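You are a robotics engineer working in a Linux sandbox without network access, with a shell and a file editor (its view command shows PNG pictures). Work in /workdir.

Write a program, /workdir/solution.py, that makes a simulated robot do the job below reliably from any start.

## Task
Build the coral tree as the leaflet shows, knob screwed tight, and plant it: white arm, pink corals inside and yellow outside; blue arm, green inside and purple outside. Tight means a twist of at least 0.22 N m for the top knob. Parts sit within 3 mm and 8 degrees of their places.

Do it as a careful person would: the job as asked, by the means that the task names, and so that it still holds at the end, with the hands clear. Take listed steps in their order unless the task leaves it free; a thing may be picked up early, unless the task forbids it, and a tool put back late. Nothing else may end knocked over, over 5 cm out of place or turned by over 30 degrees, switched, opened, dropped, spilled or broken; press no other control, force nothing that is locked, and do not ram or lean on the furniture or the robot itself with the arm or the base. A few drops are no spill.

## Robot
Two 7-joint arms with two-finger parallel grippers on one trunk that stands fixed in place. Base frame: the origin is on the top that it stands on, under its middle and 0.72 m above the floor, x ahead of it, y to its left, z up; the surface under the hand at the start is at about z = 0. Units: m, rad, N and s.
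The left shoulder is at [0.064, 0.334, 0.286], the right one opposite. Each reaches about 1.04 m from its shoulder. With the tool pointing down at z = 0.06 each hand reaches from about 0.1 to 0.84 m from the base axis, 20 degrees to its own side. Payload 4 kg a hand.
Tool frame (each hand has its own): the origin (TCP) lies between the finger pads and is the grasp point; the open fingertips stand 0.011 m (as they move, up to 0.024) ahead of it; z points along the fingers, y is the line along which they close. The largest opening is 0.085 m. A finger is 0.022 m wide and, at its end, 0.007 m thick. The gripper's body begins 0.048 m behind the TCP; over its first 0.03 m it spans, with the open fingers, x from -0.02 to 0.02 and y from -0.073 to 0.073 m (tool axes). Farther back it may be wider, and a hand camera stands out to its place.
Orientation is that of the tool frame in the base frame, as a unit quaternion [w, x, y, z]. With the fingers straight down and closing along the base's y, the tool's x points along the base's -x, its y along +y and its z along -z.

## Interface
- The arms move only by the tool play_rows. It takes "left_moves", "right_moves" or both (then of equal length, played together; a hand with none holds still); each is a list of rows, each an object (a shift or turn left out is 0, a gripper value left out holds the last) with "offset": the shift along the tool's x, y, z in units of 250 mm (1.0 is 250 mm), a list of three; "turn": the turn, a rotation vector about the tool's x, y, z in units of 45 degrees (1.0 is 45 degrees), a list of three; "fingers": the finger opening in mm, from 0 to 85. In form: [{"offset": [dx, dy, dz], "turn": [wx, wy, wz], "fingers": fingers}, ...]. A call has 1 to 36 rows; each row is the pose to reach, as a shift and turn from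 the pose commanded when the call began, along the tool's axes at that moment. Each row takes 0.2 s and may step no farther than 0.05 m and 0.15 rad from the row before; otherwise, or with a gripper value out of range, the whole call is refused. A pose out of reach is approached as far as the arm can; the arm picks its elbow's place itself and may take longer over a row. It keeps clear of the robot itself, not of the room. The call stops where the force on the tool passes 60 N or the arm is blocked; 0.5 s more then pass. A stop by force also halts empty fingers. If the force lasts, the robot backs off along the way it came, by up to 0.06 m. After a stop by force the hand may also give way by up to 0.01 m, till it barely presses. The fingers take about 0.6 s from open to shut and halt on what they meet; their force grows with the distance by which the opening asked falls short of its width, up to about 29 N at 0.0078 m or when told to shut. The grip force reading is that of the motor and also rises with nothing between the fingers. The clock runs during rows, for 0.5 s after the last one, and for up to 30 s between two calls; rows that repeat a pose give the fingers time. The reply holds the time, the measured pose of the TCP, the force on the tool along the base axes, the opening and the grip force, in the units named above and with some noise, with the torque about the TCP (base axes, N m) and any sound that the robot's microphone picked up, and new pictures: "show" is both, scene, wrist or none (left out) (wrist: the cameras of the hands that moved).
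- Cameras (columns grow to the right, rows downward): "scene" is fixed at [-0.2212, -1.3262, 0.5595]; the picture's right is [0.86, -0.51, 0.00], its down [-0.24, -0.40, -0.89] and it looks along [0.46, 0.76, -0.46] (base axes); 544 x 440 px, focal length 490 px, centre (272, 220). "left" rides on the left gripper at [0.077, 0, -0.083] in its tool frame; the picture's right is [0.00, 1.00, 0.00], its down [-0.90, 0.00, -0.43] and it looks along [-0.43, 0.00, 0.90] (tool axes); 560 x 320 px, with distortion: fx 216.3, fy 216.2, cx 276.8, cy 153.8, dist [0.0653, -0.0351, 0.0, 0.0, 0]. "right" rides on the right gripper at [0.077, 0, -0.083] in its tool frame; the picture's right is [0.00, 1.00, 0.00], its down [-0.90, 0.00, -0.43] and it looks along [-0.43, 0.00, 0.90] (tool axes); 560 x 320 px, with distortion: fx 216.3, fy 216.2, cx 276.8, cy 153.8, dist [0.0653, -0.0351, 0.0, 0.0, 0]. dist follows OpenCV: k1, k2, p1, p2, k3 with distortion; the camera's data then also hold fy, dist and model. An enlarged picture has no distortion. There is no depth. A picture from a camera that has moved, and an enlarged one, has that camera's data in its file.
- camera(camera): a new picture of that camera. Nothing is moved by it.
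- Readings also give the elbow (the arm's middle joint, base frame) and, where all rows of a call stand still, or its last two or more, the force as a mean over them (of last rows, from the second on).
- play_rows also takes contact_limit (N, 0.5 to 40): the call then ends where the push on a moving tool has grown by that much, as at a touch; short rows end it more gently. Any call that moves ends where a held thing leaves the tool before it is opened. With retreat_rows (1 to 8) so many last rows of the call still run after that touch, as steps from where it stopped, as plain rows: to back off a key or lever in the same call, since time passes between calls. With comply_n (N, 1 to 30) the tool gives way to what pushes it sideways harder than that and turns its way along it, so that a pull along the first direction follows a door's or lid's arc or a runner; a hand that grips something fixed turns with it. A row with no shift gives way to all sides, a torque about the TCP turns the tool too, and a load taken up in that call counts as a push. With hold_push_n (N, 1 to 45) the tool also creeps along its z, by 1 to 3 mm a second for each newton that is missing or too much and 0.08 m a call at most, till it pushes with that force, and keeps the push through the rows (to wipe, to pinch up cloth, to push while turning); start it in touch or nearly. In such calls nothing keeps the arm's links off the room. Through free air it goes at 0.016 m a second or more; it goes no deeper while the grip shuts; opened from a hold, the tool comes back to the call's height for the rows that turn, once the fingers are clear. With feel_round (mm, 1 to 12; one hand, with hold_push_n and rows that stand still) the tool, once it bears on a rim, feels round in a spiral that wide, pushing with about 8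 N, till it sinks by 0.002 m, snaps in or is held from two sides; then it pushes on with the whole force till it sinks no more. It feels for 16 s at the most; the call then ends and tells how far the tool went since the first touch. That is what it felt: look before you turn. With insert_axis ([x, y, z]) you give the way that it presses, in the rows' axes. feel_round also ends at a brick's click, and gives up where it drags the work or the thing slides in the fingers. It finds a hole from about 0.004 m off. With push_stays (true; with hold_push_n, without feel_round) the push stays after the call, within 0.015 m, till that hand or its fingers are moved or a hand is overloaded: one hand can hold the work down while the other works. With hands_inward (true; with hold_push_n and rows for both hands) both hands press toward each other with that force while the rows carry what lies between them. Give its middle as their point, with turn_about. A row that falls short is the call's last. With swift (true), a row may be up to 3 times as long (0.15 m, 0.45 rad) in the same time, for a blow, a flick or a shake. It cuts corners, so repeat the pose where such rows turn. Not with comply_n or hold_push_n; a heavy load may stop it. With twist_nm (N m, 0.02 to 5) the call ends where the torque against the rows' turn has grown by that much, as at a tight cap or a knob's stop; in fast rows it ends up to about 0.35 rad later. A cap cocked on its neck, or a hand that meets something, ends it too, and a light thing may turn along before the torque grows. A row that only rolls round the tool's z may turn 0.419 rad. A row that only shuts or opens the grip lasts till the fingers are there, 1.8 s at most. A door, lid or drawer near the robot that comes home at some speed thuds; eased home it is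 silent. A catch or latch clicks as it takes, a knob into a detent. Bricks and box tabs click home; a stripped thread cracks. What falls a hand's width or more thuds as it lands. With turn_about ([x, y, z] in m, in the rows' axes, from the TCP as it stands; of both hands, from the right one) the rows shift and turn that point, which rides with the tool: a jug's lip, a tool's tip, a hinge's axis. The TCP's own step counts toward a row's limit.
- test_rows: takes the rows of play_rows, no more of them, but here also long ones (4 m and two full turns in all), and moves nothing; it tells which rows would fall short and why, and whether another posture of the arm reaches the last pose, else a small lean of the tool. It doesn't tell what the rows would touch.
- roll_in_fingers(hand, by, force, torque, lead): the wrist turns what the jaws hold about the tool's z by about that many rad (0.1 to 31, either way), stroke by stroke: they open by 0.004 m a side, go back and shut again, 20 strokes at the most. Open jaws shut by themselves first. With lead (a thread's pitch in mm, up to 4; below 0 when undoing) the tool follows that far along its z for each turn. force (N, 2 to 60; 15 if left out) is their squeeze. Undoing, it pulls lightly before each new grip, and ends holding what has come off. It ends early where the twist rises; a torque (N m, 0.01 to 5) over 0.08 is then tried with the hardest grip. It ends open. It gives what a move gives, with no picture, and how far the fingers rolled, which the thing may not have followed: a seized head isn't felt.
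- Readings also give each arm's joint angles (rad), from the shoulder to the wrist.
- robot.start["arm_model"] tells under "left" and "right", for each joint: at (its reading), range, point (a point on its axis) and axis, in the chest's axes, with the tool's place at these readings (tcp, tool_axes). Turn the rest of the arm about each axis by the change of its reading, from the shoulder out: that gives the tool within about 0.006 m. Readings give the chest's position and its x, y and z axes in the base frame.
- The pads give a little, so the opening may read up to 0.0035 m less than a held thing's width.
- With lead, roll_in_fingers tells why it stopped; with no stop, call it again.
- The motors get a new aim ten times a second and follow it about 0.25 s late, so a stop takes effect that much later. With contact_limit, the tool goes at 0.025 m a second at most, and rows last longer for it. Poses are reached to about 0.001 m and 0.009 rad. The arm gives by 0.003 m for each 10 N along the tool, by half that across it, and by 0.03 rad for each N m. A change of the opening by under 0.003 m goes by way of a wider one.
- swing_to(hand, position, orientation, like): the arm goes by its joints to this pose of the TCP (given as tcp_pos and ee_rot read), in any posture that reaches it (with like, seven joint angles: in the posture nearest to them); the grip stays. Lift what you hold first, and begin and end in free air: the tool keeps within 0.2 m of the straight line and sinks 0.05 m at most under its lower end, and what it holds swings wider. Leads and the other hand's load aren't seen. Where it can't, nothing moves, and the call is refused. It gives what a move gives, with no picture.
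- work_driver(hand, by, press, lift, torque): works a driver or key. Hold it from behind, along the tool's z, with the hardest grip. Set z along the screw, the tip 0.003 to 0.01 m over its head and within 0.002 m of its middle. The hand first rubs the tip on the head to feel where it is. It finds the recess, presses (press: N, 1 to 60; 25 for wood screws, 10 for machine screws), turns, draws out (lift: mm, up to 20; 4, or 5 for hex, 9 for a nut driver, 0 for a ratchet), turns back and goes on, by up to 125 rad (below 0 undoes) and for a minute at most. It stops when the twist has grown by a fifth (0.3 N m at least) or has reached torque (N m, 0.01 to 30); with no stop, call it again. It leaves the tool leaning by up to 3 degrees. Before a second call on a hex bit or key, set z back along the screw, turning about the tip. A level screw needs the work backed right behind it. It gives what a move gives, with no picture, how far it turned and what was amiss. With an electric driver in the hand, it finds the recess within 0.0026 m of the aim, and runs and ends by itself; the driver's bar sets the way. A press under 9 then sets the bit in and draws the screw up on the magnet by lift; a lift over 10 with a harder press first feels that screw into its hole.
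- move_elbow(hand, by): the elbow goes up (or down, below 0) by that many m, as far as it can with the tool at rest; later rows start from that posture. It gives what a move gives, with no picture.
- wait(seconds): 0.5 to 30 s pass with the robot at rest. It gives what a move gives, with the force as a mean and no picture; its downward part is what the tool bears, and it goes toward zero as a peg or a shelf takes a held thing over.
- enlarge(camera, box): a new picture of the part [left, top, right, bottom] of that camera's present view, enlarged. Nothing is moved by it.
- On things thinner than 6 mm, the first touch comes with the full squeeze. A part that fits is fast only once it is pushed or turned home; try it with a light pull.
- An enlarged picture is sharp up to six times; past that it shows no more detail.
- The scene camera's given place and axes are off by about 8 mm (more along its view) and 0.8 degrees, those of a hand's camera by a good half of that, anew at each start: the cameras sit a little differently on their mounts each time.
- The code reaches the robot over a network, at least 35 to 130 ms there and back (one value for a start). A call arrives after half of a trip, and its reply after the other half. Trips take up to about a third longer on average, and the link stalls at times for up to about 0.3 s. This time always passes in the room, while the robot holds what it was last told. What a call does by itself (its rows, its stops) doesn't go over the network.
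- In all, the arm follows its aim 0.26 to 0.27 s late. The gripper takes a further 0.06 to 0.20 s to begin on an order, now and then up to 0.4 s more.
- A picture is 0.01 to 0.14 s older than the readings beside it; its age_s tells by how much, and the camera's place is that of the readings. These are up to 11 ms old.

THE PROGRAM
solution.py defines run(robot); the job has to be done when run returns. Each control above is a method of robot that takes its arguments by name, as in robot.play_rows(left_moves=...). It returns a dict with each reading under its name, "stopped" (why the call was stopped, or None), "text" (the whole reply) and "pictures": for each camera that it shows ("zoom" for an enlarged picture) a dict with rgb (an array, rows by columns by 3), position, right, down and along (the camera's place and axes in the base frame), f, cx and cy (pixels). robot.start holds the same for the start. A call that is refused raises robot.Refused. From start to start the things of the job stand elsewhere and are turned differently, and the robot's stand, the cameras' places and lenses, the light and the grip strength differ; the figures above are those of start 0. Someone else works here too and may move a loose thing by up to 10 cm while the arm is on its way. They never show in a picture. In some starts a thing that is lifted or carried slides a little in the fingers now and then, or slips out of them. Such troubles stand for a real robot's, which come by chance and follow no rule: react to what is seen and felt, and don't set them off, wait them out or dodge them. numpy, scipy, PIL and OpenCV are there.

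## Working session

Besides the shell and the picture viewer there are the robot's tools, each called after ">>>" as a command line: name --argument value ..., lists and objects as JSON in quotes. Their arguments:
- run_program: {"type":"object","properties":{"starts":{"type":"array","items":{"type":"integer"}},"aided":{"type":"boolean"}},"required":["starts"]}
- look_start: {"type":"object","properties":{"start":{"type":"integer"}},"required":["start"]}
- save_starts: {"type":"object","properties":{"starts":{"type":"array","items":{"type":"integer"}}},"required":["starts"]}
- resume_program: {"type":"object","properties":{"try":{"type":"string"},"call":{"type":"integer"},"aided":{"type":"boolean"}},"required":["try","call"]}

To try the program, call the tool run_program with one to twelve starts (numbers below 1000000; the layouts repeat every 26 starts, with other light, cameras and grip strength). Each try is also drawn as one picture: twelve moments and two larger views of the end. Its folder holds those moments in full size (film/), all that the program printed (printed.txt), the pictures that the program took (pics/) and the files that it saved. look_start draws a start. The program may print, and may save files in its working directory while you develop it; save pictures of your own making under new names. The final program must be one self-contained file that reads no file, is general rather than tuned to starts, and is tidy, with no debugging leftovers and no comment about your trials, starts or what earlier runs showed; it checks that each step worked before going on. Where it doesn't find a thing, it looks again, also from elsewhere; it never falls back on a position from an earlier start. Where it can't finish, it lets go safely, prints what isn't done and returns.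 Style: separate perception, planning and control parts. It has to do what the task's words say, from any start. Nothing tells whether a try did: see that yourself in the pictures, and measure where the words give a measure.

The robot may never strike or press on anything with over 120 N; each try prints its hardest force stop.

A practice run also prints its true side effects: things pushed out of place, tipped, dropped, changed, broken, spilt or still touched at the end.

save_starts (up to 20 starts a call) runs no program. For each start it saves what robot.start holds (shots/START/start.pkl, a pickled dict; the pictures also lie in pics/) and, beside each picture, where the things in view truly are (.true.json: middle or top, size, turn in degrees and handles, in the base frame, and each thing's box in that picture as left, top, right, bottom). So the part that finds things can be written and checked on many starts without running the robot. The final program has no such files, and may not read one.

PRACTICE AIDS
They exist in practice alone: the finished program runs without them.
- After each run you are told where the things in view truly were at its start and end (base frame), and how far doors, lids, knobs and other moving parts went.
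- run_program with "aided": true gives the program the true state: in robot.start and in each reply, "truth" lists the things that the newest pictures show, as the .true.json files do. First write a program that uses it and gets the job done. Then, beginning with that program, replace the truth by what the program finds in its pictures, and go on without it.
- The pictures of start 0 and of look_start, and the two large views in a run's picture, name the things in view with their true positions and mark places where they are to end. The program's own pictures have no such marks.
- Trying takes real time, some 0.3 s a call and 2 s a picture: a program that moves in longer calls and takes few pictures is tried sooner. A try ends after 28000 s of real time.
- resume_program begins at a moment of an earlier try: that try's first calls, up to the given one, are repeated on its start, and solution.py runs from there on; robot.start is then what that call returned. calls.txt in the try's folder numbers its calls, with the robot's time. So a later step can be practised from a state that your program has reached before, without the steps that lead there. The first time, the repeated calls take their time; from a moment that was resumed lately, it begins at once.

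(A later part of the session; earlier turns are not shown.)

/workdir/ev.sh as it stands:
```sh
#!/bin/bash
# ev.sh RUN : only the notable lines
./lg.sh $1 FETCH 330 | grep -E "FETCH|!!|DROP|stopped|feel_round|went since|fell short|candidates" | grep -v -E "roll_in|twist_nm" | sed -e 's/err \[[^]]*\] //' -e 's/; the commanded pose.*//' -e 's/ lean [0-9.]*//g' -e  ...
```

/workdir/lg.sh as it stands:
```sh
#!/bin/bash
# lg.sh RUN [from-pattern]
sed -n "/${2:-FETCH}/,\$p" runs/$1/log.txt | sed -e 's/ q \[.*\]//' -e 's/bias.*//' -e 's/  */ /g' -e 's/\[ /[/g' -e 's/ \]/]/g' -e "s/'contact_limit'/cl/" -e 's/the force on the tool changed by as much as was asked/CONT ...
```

>>> run_program --starts '[8,4,5,7,11,14]' --aided true

```text
start 8: the program ran to its end; ended at 1359 s after 583 calls; force stops 0; side effects: none; picture: runs/020_start8/film.png
truly, at the start (base frame, m): ballast weight middle [0.068, 0.134, 0.008], turned -72.0 degrees; ballast weight middle [0.352, 0.199, 0.008], turned -114.0 degrees; white arm middle [0.336, -0.348, 0.006], turned 3.0 degrees; long collar middle [0.137, -0.056, 0.025], turned -85.0 degrees; blue arm middle [0.272, -0.273, 0.006], turned 5.0 degrees; short collar middle [0.252, -0.128, 0.013], turned -120.0 degrees; number tag middle [0.325, -0.165, 0.004], turned -88.0 degrees; pink coral middle [0.179, 0.334, 0.033], turned -77.0 degrees; pink coral middle [0.271, 0.413, 0.033], turned -27.0 degrees; yellow coral middle [0.324, 0.425, 0.041], turned -77.0 degrees; yellow coral middle [0.231, 0.346, 0.041], turned -27.0 degrees; green coral middle [0.166, 0.389, 0.029], turned -77.0 degrees; green coral middle [0.284, 0.359, 0.029], turned -27.0 degrees; purple coral middle [0.219, 0.401, 0.037], turned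 -77.0 degrees; purple coral middle [0.337, 0.371, 0.037], turned -27.0 degrees; top knob middle [0.233, 0.187, 0.018], turned -114.0 degrees
truly, at the end (base frame, m): ballast weight middle [0.24, -0.041, 0.02], turned 90.0 degrees; ballast weight middle [0.241, 0.102, 0.02], turned -90.0 degrees; long collar middle [0.24, 0.03, 0.037], turned -90.0 degrees; white arm middle [0.241, 0.031, 0.068], turned 90.0 degrees; long collar middle [0.24, 0.03, 0.099], turned 0.0 degrees; blue arm middle [0.241, 0.03, 0.13], turned 0.0 degrees; short collar middle [0.24, 0.031, 0.148], turned -90.0 degrees; number tag middle [0.24, 0.031, 0.165], turned -91.0 degrees; pink coral middle [0.24, -0.049, 0.083], turned -165.0 degrees; pink coral middle [0.241, 0.112, 0.083], turned 17.0 degrees; yellow coral middle [0.241, -0.099, 0.091], turned 105.0 degrees; yellow coral middle [0.241, 0.161, 0.09], turned -179.0 degrees; green coral middle [0.3, 0.03, 0.141], turned -16.0 degrees; green coral middle [0.181, 0.031, 0.141], turned -30.0 degrees; purple coral middle [0.13, 0.031, 0.148], turned -131.0 degrees; purple coral middle [0.351, 0.03, 0.148], turned 80.0 degrees
Trying again, as the hand met something on its way to the long collar.
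Trying again, as the hand met something on its way to the long collar.
Trying again, as the hand met something on its way to the long collar.
Trying again, as the hand met something on its way to the long collar.
Trying again, as there is no clear way for the arm.
Trying again, as there is no clear way for the arm.
The coral tree is built, tight and planted.
sim 1359 s, real 1408 s, 575 calls, 95 pictures

start 4: the program ran to its end; ended at 386 s after 155 calls; force stops 0; side effects: none; picture: runs/020_start4/film.png
truly, at the start (base frame, m): ballast weight middle [0.417, 0.076, 0.008], turned -125.0 degrees; long collar middle [0.175, -0.34, 0.025], turned -116.0 degrees; white arm middle [0.235, -0.52, 0.006], turned 9.0 degrees; long collar middle [0.142, -0.24, 0.025], turned -113.0 degrees; blue arm middle [0.335, -0.403, 0.006], turned 1.0 degrees; short collar middle [0.297, -0.29, 0.013], turned -103.0 degrees; number tag middle [0.406, -0.301, 0.004], turned -84.0 degrees; pink coral middle [0.209, 0.196, 0.033], turned -103.0 degrees; pink coral middle [0.326, 0.227, 0.033], turned -53.0 degrees; yellow coral middle [0.379, 0.215, 0.041], turned -103.0 degrees; yellow coral middle [0.261, 0.184, 0.041], turned -53.0 degrees; green coral middle [0.221, 0.251, 0.029], turned -103.0 degrees; green coral middle [0.314, 0.173, 0.029], turned -53.0 degrees; purple coral middle [0.274, 0.239, 0.037], turned -103.0 degrees; purple coral middle [0.367, 0.16, 0.037], turned -53.0 degrees; top knob middle [0.401, -0.028, 0.018], turned -69.0 degrees
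truly, at the end (base frame, m): ballast weight middle [0.29, -0.047, 0.02], turned 90.0 degrees; ballast weight middle [0.289, -0.192, 0.02], turned 90.0 degrees; long collar middle [0.175, -0.34, 0.025], turned -116.0 degrees; white arm middle [0.235, -0.52, 0.006], turned 9.0 degrees; long collar middle [0.29, -0.12, 0.037], turned -90.0 degrees; blue arm middle [0.335, -0.403, 0.006], turned 1.0 degrees; short collar middle [0.235, -0.341, 0.013], turned -106.0 degrees; number tag middle [0.406, -0.301, 0.004], turned -84.0 degrees; pink coral middle [0.209, 0.196, 0.033], turned -103.0 degrees; pink coral middle [0.326, 0.227, 0.033], turned -53.0 degrees; yellow coral middle [0.379, 0.215, 0.041], turned -103.0 degrees; yellow coral middle [0.261, 0.184, 0.041], turned -53.0 degrees; green coral middle [0.221, 0.251, 0.029], turned -103.0 degrees; green coral middle [0.314, 0.173, 0.029], turned -53.0 degrees; purple coral middle [0.274, 0.239, 0.037], turned -103.0 degrees; purple coral middle [0.367, 0.16, 0.037], turned -53.0 degrees
Trying again, as the ballast weight is not between the fingers.
Trying again, as the short collar is not between the fingers.
Giving up, as the short collar is not to be found.
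Not done: white arm, long collar, blue arm, short collar, number tag, top knob, pink coral, pink coral, yellow coral, yellow coral, green coral, green coral, purple coral, purple coral, tightening the knob.
sim 386 s, real 320 s, 155 calls, 39 pictures

start 5: the program ran to its end; ended at 383 s after 172 calls; force stops 0; side effects: none; picture: runs/020_start5/film.png
truly, at the start (base frame, m): ballast weight middle [0.194, -0.264, 0.008], turned -71.0 degrees; ballast weight middle [0.406, -0.348, 0.008], turned -104.0 degrees; long collar middle [0.142, -0.671, 0.025], turned -117.0 degrees; white arm middle [0.296, -0.912, 0.006], turned 16.0 degrees; long collar middle [0.214, -0.711, 0.025], turned -109.0 degrees; blue arm middle [0.278, -0.802, 0.006], turned -2.0 degrees; short collar middle [0.296, -0.721, 0.013], turned -109.0 degrees; number tag middle [0.385, -0.734, 0.004], turned -73.0 degrees; pink coral middle [0.305, -0.212, 0.033], turned -96.0 degrees; pink coral middle [0.418, -0.168, 0.033], turned -46.0 degrees; yellow coral middle [0.472, -0.174, 0.041], turned -96.0 degrees; yellow coral middle [0.358, -0.218, 0.041], turned -46.0 degrees; green coral middle [0.311, -0.156, 0.029], turned -96.0 degrees; green coral middle [0.412, -0.223, 0.029], turned -46.0 degrees; purple coral middle [0.364, -0.162, 0.037], turned -96.0 degrees; purple coral middle [0.466, -0.23, 0.037], turned -46.0 degrees
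truly, at the end (base frame, m): ballast weight middle [0.291, -0.448, 0.02], turned -90.0 degrees; ballast weight middle [0.291, -0.592, 0.02], turned -90.0 degrees; long collar middle [0.142, -0.671, 0.025], turned -117.0 degrees; white arm middle [0.302, -0.916, 0.006], turned 7.0 degrees; long collar middle [0.291, -0.52, 0.037], turned -90.0 degrees; blue arm middle [0.278, -0.802, 0.006], turned -2.0 degrees; short collar middle [0.296, -0.721, 0.013], turned -109.0 degrees; number tag middle [0.385, -0.734, 0.004], turned -73.0 degrees; pink coral middle [0.305, -0.212, 0.033], turned -96.0 degrees; pink coral middle [0.418, -0.168, 0.033], turned -46.0 degrees; yellow coral middle [0.472, -0.174, 0.041], turned -96.0 degrees; yellow coral middle [0.358, -0.218, 0.041], turned -46.0 degrees; green coral middle [0.311, -0.156, 0.029], turned -96.0 degrees; green coral middle [0.412, -0.223, 0.029], turned -46.0 degrees; purple coral middle [0.364, -0.162, 0.037], turned -96.0 degrees; purple coral middle [0.466, -0.23, 0.037], turned -46.0 degrees
Trying again, as there is no clear way for the arm.
Trying again, as there is no clear way for the arm.
Trying again, as the white arm has slipped out of the fingers.
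Giving up, as stopped in row 2 (right hand): the held thing left the tool; the commanded pose is now the measured one.
Not done: white arm, long collar, blue arm, short collar, number tag, top knob, pink coral, pink coral, yellow coral, yellow coral, green coral, green coral, purple coral, purple coral, tightening the knob.
sim 383 s, real 315 s, 168 calls, 35 pictures

start 7: the program ran to its end; ended at 314 s after 136 calls; force stops 0; side effects: none; picture: runs/020_start7/film.png
truly, at the start (base frame, m): ballast weight middle [0.17, -0.36, 0.008], turned -118.0 degrees; ballast weight middle [0.415, -0.424, 0.008], turned -83.0 degrees; long collar middle [0.178, -0.612, 0.025], turned -116.0 degrees; white arm middle [0.246, -0.893, 0.006], turned 7.0 degrees; long collar middle [0.29, -0.663, 0.025], turned -102.0 degrees; blue arm middle [0.369, -0.807, 0.006], turned 1.0 degrees; short collar middle [0.231, -0.696, 0.013], turned -105.0 degrees; number tag middle [0.398, -0.68, 0.004], turned -81.0 degrees; pink coral middle [0.208, -0.203, 0.033], turned -88.0 degrees; pink coral middle [0.313, -0.142, 0.033], turned -38.0 degrees; yellow coral middle [0.367, -0.14, 0.041], turned -88.0 degrees; yellow coral middle [0.262, -0.2, 0.041], turned -38.0 degrees; green coral middle [0.205, -0.147, 0.029], turned -88.0 degrees; green coral middle [0.316, -0.198, 0.029], turned -38.0 degrees; purple coral middle [0.259, -0.145, 0.037], turned -88.0 degrees; purple coral middle [0.37, -0.196, 0.037], turned -38.0 degrees
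truly, at the end (base frame, m): ballast weight middle [0.29, -0.448, 0.02], turned 90.0 degrees; ballast weight middle [0.29, -0.592, 0.02], turned 90.0 degrees; long collar middle [0.289, -0.52, 0.037], turned -1.0 degrees; white arm middle [0.325, -0.952, 0.006], turned 6.0 degrees; long collar middle [0.141, -0.65, 0.025], turned -120.0 degrees; blue arm middle [0.369, -0.807, 0.006], turned 1.0 degrees; short collar middle [0.231, -0.696, 0.013], turned -105.0 degrees; number tag middle [0.398, -0.68, 0.004], turned -81.0 degrees; pink coral middle [0.208, -0.203, 0.033], turned -88.0 degrees; pink coral middle [0.313, -0.142, 0.033], turned -38.0 degrees; yellow coral middle [0.367, -0.14, 0.041], turned -88.0 degrees; yellow coral middle [0.262, -0.2, 0.041], turned -38.0 degrees; green coral middle [0.205, -0.147, 0.029], turned -88.0 degrees; green coral middle [0.316, -0.198, 0.029], turned -38.0 degrees; purple coral middle [0.259, -0.145, 0.037], turned -88.0 degrees; purple coral middle [0.37, -0.196, 0.037], turned -38.0 degrees
Trying again, as the white arm is not between the fingers.
Giving up, as no hand can bring the white arm to its place.
Not done: white arm, long collar, blue arm, short collar, number tag, top knob, pink coral, pink coral, yellow coral, yellow coral, green coral, green coral, purple coral, purple coral, tightening the knob.
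sim 314 s, real 296 s, 136 calls, 28 pictures

start 11: the program ran to its end; ended at 1139 s after 451 calls; force stops 0; side effects: none; picture: runs/020_start11/film.png
truly, at the start (base frame, m): ballast weight middle [0.122, -0.053, 0.008], turned -84.0 degrees; ballast weight middle [0.431, 0.069, 0.008], turned -89.0 degrees; long collar middle [0.08, -0.213, 0.025], turned -59.0 degrees; white arm middle [0.376, -0.525, 0.006], turned 0.0 degrees; long collar middle [0.172, -0.286, 0.025], turned -69.0 degrees; blue arm middle [0.244, -0.435, 0.006], turned -5.0 degrees; short collar middle [0.23, -0.299, 0.013], turned -58.0 degrees; number tag middle [0.298, -0.338, 0.004], turned -96.0 degrees; pink coral middle [0.247, 0.18, 0.033], turned -86.0 degrees; pink coral middle [0.351, 0.243, 0.033], turned -36.0 degrees; yellow coral middle [0.405, 0.247, 0.041], turned -86.0 degrees; yellow coral middle [0.301, 0.184, 0.041], turned -36.0 degrees; green coral middle [0.243, 0.236, 0.029], turned -86.0 degrees; green coral middle [0.355, 0.188, 0.029], turned -36.0 degrees; purple coral middle [0.297, 0.239, 0.037], turned -86.0 degrees; purple coral middle [0.409, 0.191, 0.037], turned -36.0 degrees
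truly, at the end (base frame, m): ballast weight middle [0.291, -0.192, 0.02], turned -93.0 degrees; ballast weight middle [0.294, -0.049, 0.02], turned 88.0 degrees; white arm middle [0.293, -0.12, 0.068], turned 87.0 degrees; long collar middle [0.293, -0.12, 0.099], turned -3.0 degrees; blue arm middle [0.293, -0.121, 0.13], turned -1.0 degrees; short collar middle [0.293, -0.12, 0.148], turned -91.0 degrees; number tag middle [0.293, -0.12, 0.165], turned -91.0 degrees; pink coral middle [0.298, -0.041, 0.083], turned -19.0 degrees; pink coral middle [0.289, -0.2, 0.083], turned -112.0 degrees; yellow coral middle [0.287, -0.249, 0.091], turned 101.0 degrees; yellow coral middle [0.3, 0.01, 0.091], turned 145.0 degrees; green coral middle [0.233, -0.119, 0.141], turned 72.0 degrees; green coral middle [0.354, -0.121, 0.141], turned -45.0 degrees; purple coral middle [0.184, -0.118, 0.148], turned -111.0 degrees; purple coral middle [0.404, -0.123, 0.148], turned -70.0 degrees; top knob middle [0.293, -0.12, 0.186], turned -85.0 degrees
The coral tree is built, tight and planted.
sim 1139 s, real 1190 s, 451 calls, 75 pictures

start 14: the program ran to its end; ended at 937 s after 379 calls; force stops 0; side effects: none; picture: runs/020_start14/film.png
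truly, at the start (base frame, m): ballast weight middle [0.156, -0.011, 0.008], turned -62.0 degrees; ballast weight middle [0.445, 0.013, 0.008], turned -117.0 degrees; long collar middle [0.169, -0.258, 0.025], turned -101.0 degrees; white arm middle [0.342, -0.58, 0.006], turned -7.0 degrees; long collar middle [0.263, -0.329, 0.025], turned -101.0 degrees; blue arm middle [0.253, -0.473, 0.006], turned -11.0 degrees; short collar middle [0.363, -0.34, 0.013], turned -116.0 degrees; number tag middle [0.464, -0.293, 0.004], turned -92.0 degrees; pink coral middle [0.259, 0.159, 0.033], turned -92.0 degrees; pink coral middle [0.369, 0.21, 0.033], turned -42.0 degrees; yellow coral middle [0.423, 0.208, 0.041], turned -92.0 degrees; yellow coral middle [0.313, 0.156, 0.041], turned -42.0 degrees; green coral middle [0.261, 0.215, 0.029], turned -92.0 degrees; green coral middle [0.367, 0.154, 0.029], turned -42.0 degrees; purple coral middle [0.315, 0.212, 0.037], turned -92.0 degrees; purple coral middle [0.421, 0.152, 0.037], turned -42.0 degrees
truly, at the end (base frame, m): ballast weight middle [0.34, -0.095, 0.02], turned 90.0 degrees; ballast weight middle [0.338, -0.239, 0.02], turned -90.0 degrees; long collar middle [0.339, -0.167, 0.037], turned -91.0 degrees; white arm middle [0.339, -0.167, 0.068], turned 89.0 degrees; long collar middle [0.339, -0.167, 0.099], turned -91.0 degrees; blue arm middle [0.339, -0.167, 0.13], turned -1.0 degrees; short collar middle [0.339, -0.167, 0.148], turned -91.0 degrees; number tag middle [0.339, -0.167, 0.165], turned -91.0 degrees; pink coral middle [0.34, -0.088, 0.083], turned 148.0 degrees; pink coral middle [0.337, -0.248, 0.083], turned -121.0 degrees; yellow coral middle [0.341, -0.037, 0.091], turned -91.0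 degrees; yellow coral middle [0.336, -0.297, 0.091], turned 5.0 degrees; green coral middle [0.279, -0.167, 0.141], turned -106.0 degrees; green coral middle [0.399, -0.168, 0.141], turned -46.0 degrees; purple coral middle [0.229, -0.165, 0.148], turned -120.0 degrees; purple coral middle [0.449, -0.17, 0.148], turned -71.0 degrees
Trying again, as the hand met something on its way to the blue arm.
The coral tree is built, tight and planted.
sim 937 s, real 839 s, 379 calls, 64 pictures
```

```bash
cd /workdir; sed -i 's/fell short|candidates/fell short|candidates|LOST/' ev.sh; ./ev.sh 020_start4 150 | tail -n +5 | head -14; echo; ./lg.sh 020_start5 "FETCH white" 170 | sed -e 's/ lean [0-9.]*//' -e 's/err \[[^]]*\] //' | grep -v "  *pic " | grep -v -E "seen (short|long|num|blue)" | head -60
```

```text
 161.5 FETCH ballast weight right tilt -12 off 0 gap 11 from [220. 77.8 0.] yaw 150.0 to [290.3 -48.7 12.] yaw -0.2
 200.8 FETCH long collar right tilt -48 off 8 gap 11 from [142.1 -239.6 0.] yaw 67.6 to [289.9 -119.5 12.] yaw 90.0
 240.8 FETCH short collar right tilt -12 off -0 gap 11 from [297.1 -290.3 0.] yaw 76.8 to [480. -502.2 0.] yaw 45.0
 263.5 !! fetch Mishap('the short collar is not between the fingers')
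 272.6 LOST short collar
 275.6 candidates short collar 0.1s [(0.7, '[235.1 -341.4 0.] yaw 74.6')]
 278.8 candidates short collar 0.1s [(0.47, '[234.6 -341.1 0.] yaw 74.5')]
 288.5 candidates short collar 0.2s [(0.72, '[234.5 -341.8 0.] yaw 73.5'), (0.33, '[561.8 -769.9 0.] yaw 26.4')]
 292.1 candidates short collar 0.3s []
 297.6 candidates short collar 0.4s []
 303.2 candidates short collar 0.2s []
 318.8 candidates short collar 0.2s [(0.72, '[235.1 -342.2 0.] yaw 73.2')]
 324.5 candidates short collar 0.5s [(0.3, '[556.6 -878.3 0.] yaw 35.7')]
 328.3 candidates short collar 0.6s []

 363.5 FETCH white arm right tilt -22 off 35 gap 11 cost 1.68 (pick 0.00) from [295.8 -910.6 0.] yaw 16.2 to [290.5 -519.5 62.] yaw -89.9 lean 0.0
 365.2 play 1 #157 r [379.6 -331.1 112.7] yaw 104.8 F [-1.1 -0.8 0.2] M [0.01 -0.02 0.01] op 57.9 
 366.7 play 4 #158 r [378.7 -331.2 193.2] yaw 104.8 F [0. -0.2 -0.4] M [0.03 -0.04 0.01] op 57.9 
 370.5 swing #159 r [328.9 -900.7 107.] yaw 16.4 F [0.4 0.2 -0.3] M [0.03 0.02 0.01] op 57.5 
 370.5 seen white arm sight q 0.94 sight 0.74 col 1.00 d [0.12 -0.84 0.] tool [-0.12 0.84 0.04] rot [-0.03 -0. -0.07]
 371.7 play 2 #161 r [329.9 -902.3 107.4] yaw 16.6 F [-0.5 -0.5 0.4] M [0.03 0.02 0.01] op 57.5 
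 375.4 play 16 {cl: 5} #162 r [327.8 -901.2 25.3] yaw 16.5 F [0.2 0.2 -0.2] M [-0.04 -0.02 0.03] op 58.1 
 375.4 seen white arm is_at_hand q 0.94 sight 0.55 col 0.98 d [0.05 0.26 0.] tool [0.12 -0.23 -0.05] rot [0.01 0. 0.02]
 377.2 play 1 #164 r [328.1 -901.3 25.7] yaw 16.6 F [-0.1 -0.2 0.8] M [-0.09 0.26 -0.04] op 35.9 
 378.6 play 4 #165 r [329. -901.3 46.8] yaw 16.6 F [0. 0.7 -1.7] M [0.01 -0.08 -0.02] op 35.9 
 379.8 LOST white arm
 379.8 DROP #166 r [330.4 -901.8 106.9] yaw 16.0 F [-0.2 -0.3 0.2] M [-0.04 -0.03 0.01] op 25.4 None
 379.8 !! play Mishap('the white arm has slipped out of the fingers')
 379.8 !! fetch Mishap('the white arm has slipped out of the fingers')
 380.8 play 5 #167 r [325.8 -897.4 93.2] yaw 16.6 F [-1.2 0.9 -6.2] M [-0.1 0.21 0.04] op 0.1 stopped in row 2 (right hand): the held thing l
 380.8 !! build Mishap('stopped in row 2 (right hand): the held thing left the tool; the commanded pose is now the measured one')
 382.7 play 6 #168 r [326.5 -897.3 269.9] yaw 16.5 F [-0.8 0.2 0.6] M [0.03 -0.03 -0.01] op 0.1 the arm fell short
```

```bash
cd /workdir; ./ev.sh 020_start8 170 | grep -B1 -v FETCH | grep -v "^--"; echo; ./ev.sh 020_start11 170 | grep -B1 -v FETCH| grep -v "^--"; echo; ./ev.sh 020_start14 170 | grep -B1 -v FETCH| grep -v "^--"
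```

```text
 187.9 FETCH long collar right tilt -48 off 8 gap 11 from [480. -252.8 0.] yaw -60.0 to [240.2 30.4 12.] yaw 0.1
 204.4 play 16 {cl: 5} #88 r [490.2 -260.6 92.8] yaw -58.3 F [0.5 -0.2 1.1] M [-0.05 -0.01 0.02] op 51.8 stopped in row 11 (right hand): the arm was blocked (hand on some
 206.4 !! fetch Mishap('the hand met something on its way to the long collar')
 412.5 FETCH long collar right tilt 48 off 8 gap 11 from [479.9 -252.8 0.] yaw -60.3 to [240.5 30.8 74.] yaw -0.0
 434.8 play 16 {cl: 5} #182 r [492.9 -262.2 88.6] yaw 121.9 F [0.6 0.4 0.5] M [-0.02 -0.01 -0.01] op 52.3 stopped in row 12 (right hand): the arm was blocked (hand on som
 436.8 !! fetch Mishap('the hand met something on its way to the long collar')
 438.6 FETCH long collar right tilt 48 off 8 gap 11 from [479.9 -252.5 0.] yaw -60.3 to [240.5 30.8 74.] yaw -0.0
 446.4 play 17 {cl: 5} #191 r [480.2 -261.4 91.7] yaw 121.4 F [-0.3 -0.2 -0.5] M [-0.02 -0.03 -0.03] op 52.3 stopped in row 13 (right hand): the arm was blocked (hand on 
 448.4 !! fetch Mishap('the hand met something on its way to the long collar')
 450.1 FETCH long collar right tilt -48 off 8 gap 11 from [479.9 -252.7 0.] yaw -60.1 to [240.5 30.8 74.] yaw -0.0
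 464.4 play 17 {cl: 5} #200 r [489.2 -260.6 95.9] yaw -57.8 F [-0.4 0.2 0.] M [-0.02 -0.04 0.04] op 52.3 stopped in row 11 (right hand): the arm was blocked (hand on some
 466.4 !! fetch Mishap('the hand met something on its way to the long collar')
 511.3 FETCH long collar right tilt 48 off -0 gap 11 from [360. 287.2 0.] yaw -60.0 to [240.5 30.8 74.] yaw 90.0
 538.3 !! deliver Mishap('there is no clear way for the arm')
 558.0 FETCH long collar right tilt 48 off -0 gap 11 from [480.8 -312.6 0.] yaw -149.9 to [240.5 30.8 74.] yaw 90.0
 577.8 !! deliver Mishap('there is no clear way for the arm')
 685.6 FETCH short collar right tilt 22 off -0 gap 11 from [340.5 207.8 0.] yaw 31.2 to [240.8 30.9 136.] yaw 89.8
 715.1 play 19 {cl: 8} #336 r [245.7 31.8 197.7] yaw 179.8 F [0.2 -0.1 -0.5] M [0. -0.01 0.01] op 29.9 stopped in row 18 (right hand): CONTACT
 721.8 text: ['the right tool went since the first touch: [-0.0051, -0.0009, -0.0309]', 'hardest press of base, trunk or arm so far: 68 N', 'stops so far: 4']
 721.8 play 2 {'feel_round': 4} #337 r [240.5 30.9 166.8] yaw 179.8 F [-0.7 0.2 -0.3] M [0.02 -0.02 -0.02] op 29.9 stopped in row 2 (right hand): it sank and bears again,
 755.4 FETCH top knob right tilt -0 off 0 gap 11 from [359.8 128.2 0.] yaw -25.8 to [239.8 30.6 174.] yaw -15.0
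 962.9 text: ['hardest press of base, trunk or arm so far: 68 N', 'stops so far: 4', 'fingers rolled: 7.854', 'strokes: 5', 'stopped: the twist at the wrist rose to the t
1162.9 FETCH green coral right tilt 12 off -2 gap 11 from [282.8 359.2 22.] yaw 12.7 to [181.1 31.1 136.] yaw 14.7
1189.3 play 4 {cl: 8} #486 r [180. 31.1 181.7] yaw 14.6 F [0.5 0.1 1.] M [-0.01 -0.02 -0.01] op 27.2 stopped in row 4 (right hand): CONTACT
1194.0 text: ['the right tool went since the first touch: [-0.0018, -0.0009, -0.0179]', 'hardest press of base, trunk or arm so far: 68 N', 'stops so far: 4']
1194.0 play 2 {'feel_round': 4} #487 r [178.1 29.9 163.9] yaw 14.5 F [-0.1 -0.6 1.2] M [0.02 0. -0.01] op 27.2 stopped in row 2 (right hand): it sank and bears again, or 
1234.7 FETCH green coral right tilt -30 off 3 gap 11 from [164.2 390.8 22.] yaw 12.7 to [300.5 30.5 136.] yaw 74.7
1257.2 play 4 {cl: 8} #523 r [305.6 33. 183.6] yaw 29.7 F [-0.5 -0.1 0.5] M [-0.01 0.04 0.03] op 27.5 stopped in row 4 (right hand): CONTACT
1263.3 text: ['the right tool went since the first touch: [-0.0034, -0.0011, -0.0179]', 'hardest press of base, trunk or arm so far: 68 N', 'stops so far: 4']
1263.3 play 2 {'feel_round': 4} #524 r [302.2 31.9 165.5] yaw 29.7 F [-0.5 0.7 0.3] M [0.01 -0.04 -0.01] op 27.5 stopped in row 2 (right hand): it sank and bears again, o

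 178.4 FETCH ballast weight left tilt -12 off -0 gap 11 from [380. 77.3 0.] yaw 0.0 to [294.5 -48.6 12.] yaw 177.6
 208.6 play 5 {cl: 8} #82 l [294.9 -47.4 55.5] yaw 87.6 F [-0.5 1.4 -1.8] M [0.02 -0.03 0.] op 60.0 stopped in row 5 (left hand): CONTACT
 213.8 text: ['the left tool went since the first touch: [-0.002, 0.0029, -0.021]']
 213.8 play 2 {'feel_round': 4} #83 l [293. -44.5 34.2] yaw 87.7 F [-0.3 0.4 -2.2] M [-0.01 0.06 0.01] op 60.0 stopped in row 2 (left hand): it sank and bears again, or i
 298.7 FETCH white arm right tilt -22 off 50 gap 11 from [375.9 -524.2 0.] yaw 0.2 to [291.3 -119.1 62.] yaw 87.0
 340.6 play 20 {cl: 8} #144 r [293.9 -69. 191.2] yaw 87.0 F [-1.7 2.1 -1.4] M [0.07 0.07 -0.03] op 35.9 stopped in row 20 (right hand): CONTACT
 353.2 play 2 {'feel_round': 4} #145 r [293.8 -69.5 111.3] yaw 87.0 F [-1. 2.8 -1.3] M [0.06 0.04 -0.03] op 35.9 the arm fell short
 419.9 FETCH long collar left tilt 48 off 8 gap 11 from [400. -302.7 0.] yaw 60.0 to [291.6 -118.9 74.] yaw 88.9
 453.0 play 20 {cl: 8} #186 l [298.5 -110.2 214.1] yaw -93.7 F [0.2 0.2 0.1] M [0.03 0.01 0.01] op 30.1 stopped in row 19 (left hand): CONTACT
 467.6 text: ['the left tool went since the first touch: [-0.0045, -0.0006, -0.0803]']
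 467.6 play 2 {'feel_round': 4} #187 l [294. -111. 133.7] yaw -93.0 F [0.3 -0.1 -0.1] M [0.03 -0.01 -0.02] op 30.1 the arm fell short
 591.1 FETCH top knob left tilt -0 off 0 gap 11 from [210.5 88.7 0.] yaw 11.6 to [292.4 -120.6 174.] yaw 11.9
 804.2 text: ['fingers rolled: 9.634', 'strokes: 6', 'stopped: the twist at the wrist rose to the torque asked for']
 891.1 FETCH yellow coral left tilt -0 off 0 gap 11 from [406.8 243.5 22.] yaw 1.8 to [278.9 -249.9 74.] yaw -170.3
 917.8 play 6 {cl: 8} #337 l [284.2 -252.1 115.4] yaw -80.7 F [0.6 0.6 0.6] M [0. 0.01 -0.02] op 27.9 stopped in row 5 (left hand): CONTACT
 925.5 text: ['the left tool went since the first touch: [0.0017, 0.0049, -0.0177]']
 925.5 play 2 {'feel_round': 4} #338 l [286.8 -247.5 97.5] yaw -80.6 F [-0.7 -0.2 -0.1] M [0.01 0.02 0.01] op 27.9 stopped in row 2 (left hand): it sank and bears again, 
 965.8 FETCH green coral left tilt -0 off 0 gap 11 from [354.6 185.8 22.] yaw 1.8 to [349.2 -124.1 136.] yaw -3.4
 990.5 play 6 {cl: 8} #374 l [355.5 -123.5 177.1] yaw -3.6 F [0.4 -0.3 1.4] M [0.04 0.01 -0.01] op 27.3 stopped in row 4 (left hand): CONTACT
 994.9 text: ['the left tool went since the first touch: [-0.0017, 0.0018, -0.018]']
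 994.9 play 2 {'feel_round': 4} #375 l [353.1 -121.4 159.] yaw -3.6 F [-0.9 0.5 -0.1] M [0.05 0. 0.02] op 27.2 stopped in row 2 (left hand): it sank and bears again, or i
1065.7 FETCH purple coral left tilt 12 off 2 gap 11 from [298.9 240. 22.] yaw 1.8 to [182.8 -110.7 136.] yaw -18.2
1090.1 play 6 {cl: 8} #432 l [185.9 -109.9 179.8] yaw 177.0 F [0.9 1. 0.3] M [0.05 -0.02 0.01] op 29.5 stopped in row 3 (left hand): CONTACT
1107.4 text: ['the left tool went since the first touch: [-0.0008, 0.0001, -0.0003]']
1107.4 play 2 {'feel_round': 4} #433 l [185.1 -110.1 179.4] yaw 177.0 F [2.3 -0.2 7.9] M [-0.01 -0.08 0.05] op 28.8 
1119.8 play 4 {cl: 8} #442 l [186.4 -116.4 179.] yaw 177.0 F [0.2 0. 0.4] M [0.01 0. -0.01] op 28.8 stopped in row 4 (left hand): CONTACT
1125.8 text: ['the left tool went since the first touch: [0.0011, -0.0022, -0.0174]']
1125.8 play 2 {'feel_round': 4} #443 l [187.7 -118.5 161.3] yaw 177.0 F [-0.6 0.4 1.6] M [0.03 0.05 -0.02] op 28.8 stopped in row 2 (left hand): it sank and bears again, 

 338.7 FETCH blue arm right tilt -12 off -33 gap 11 from [251.7 -471.8 0.] yaw 169.0 to [338.9 -169.4 124.] yaw 180.0
 348.8 play 17 {cl: 5} #138 r [284. -477.6 33.7] yaw -11.3 F [0.5 0.4 1.7] M [-0.01 -0.05 0.01] op 58.1 stopped in row 17 (right hand): CONTACT
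 351.4 !! fetch Mishap('the hand met something on its way to the blue arm')
 360.7 LOST blue arm
 364.0 candidates blue arm 0.7s [(0.94, '[185.6 -492. 0.] yaw 169.1'), (0.54, '[235. -501.5 0.] yaw 169.1'), (0.43, '[352.5 -524.3 0.] yaw 169.0'), (0.36, '[323.6 -518.4 
 367.7 candidates blue arm 0.3s [(0.97, '[186.5 -492.5 0.] yaw 169.1'), (0.52, '[137.3 -483.1 0.] yaw 169.1')]
 367.7 FETCH blue arm right tilt -22 off -35 gap 11 from [186.5 -492.5 0.] yaw 169.1 to [338.9 -169.4 124.] yaw 180.0
 398.1 play 19 {cl: 8} #162 r [376.8 -169.9 193.8] yaw 0.5 F [-0.6 0.4 0.3] M [0.04 0.04 0.04] op 36.0 stopped in row 18 (right hand): CONTACT
 404.6 text: ['the right tool went since the first touch: [-0.0025, -0.0002, -0.0431]']
 404.6 play 2 {'feel_round': 4} #163 r [374.1 -170.2 151.] yaw 0.0 F [-1.7 -0.2 -0.9] M [0.01 -0.02 -0.02] op 36.0 stopped in row 2 (right hand): it sank and bears again,
 474.8 FETCH top knob right tilt -0 off 0 gap 11 from [234.6 49.1 0.] yaw -6.5 to [337.8 -167.9 174.] yaw -46.2
 677.1 text: ['fingers rolled: 7.4', 'strokes: 5', 'stopped: the twist at the wrist rose to the torque asked for']
```

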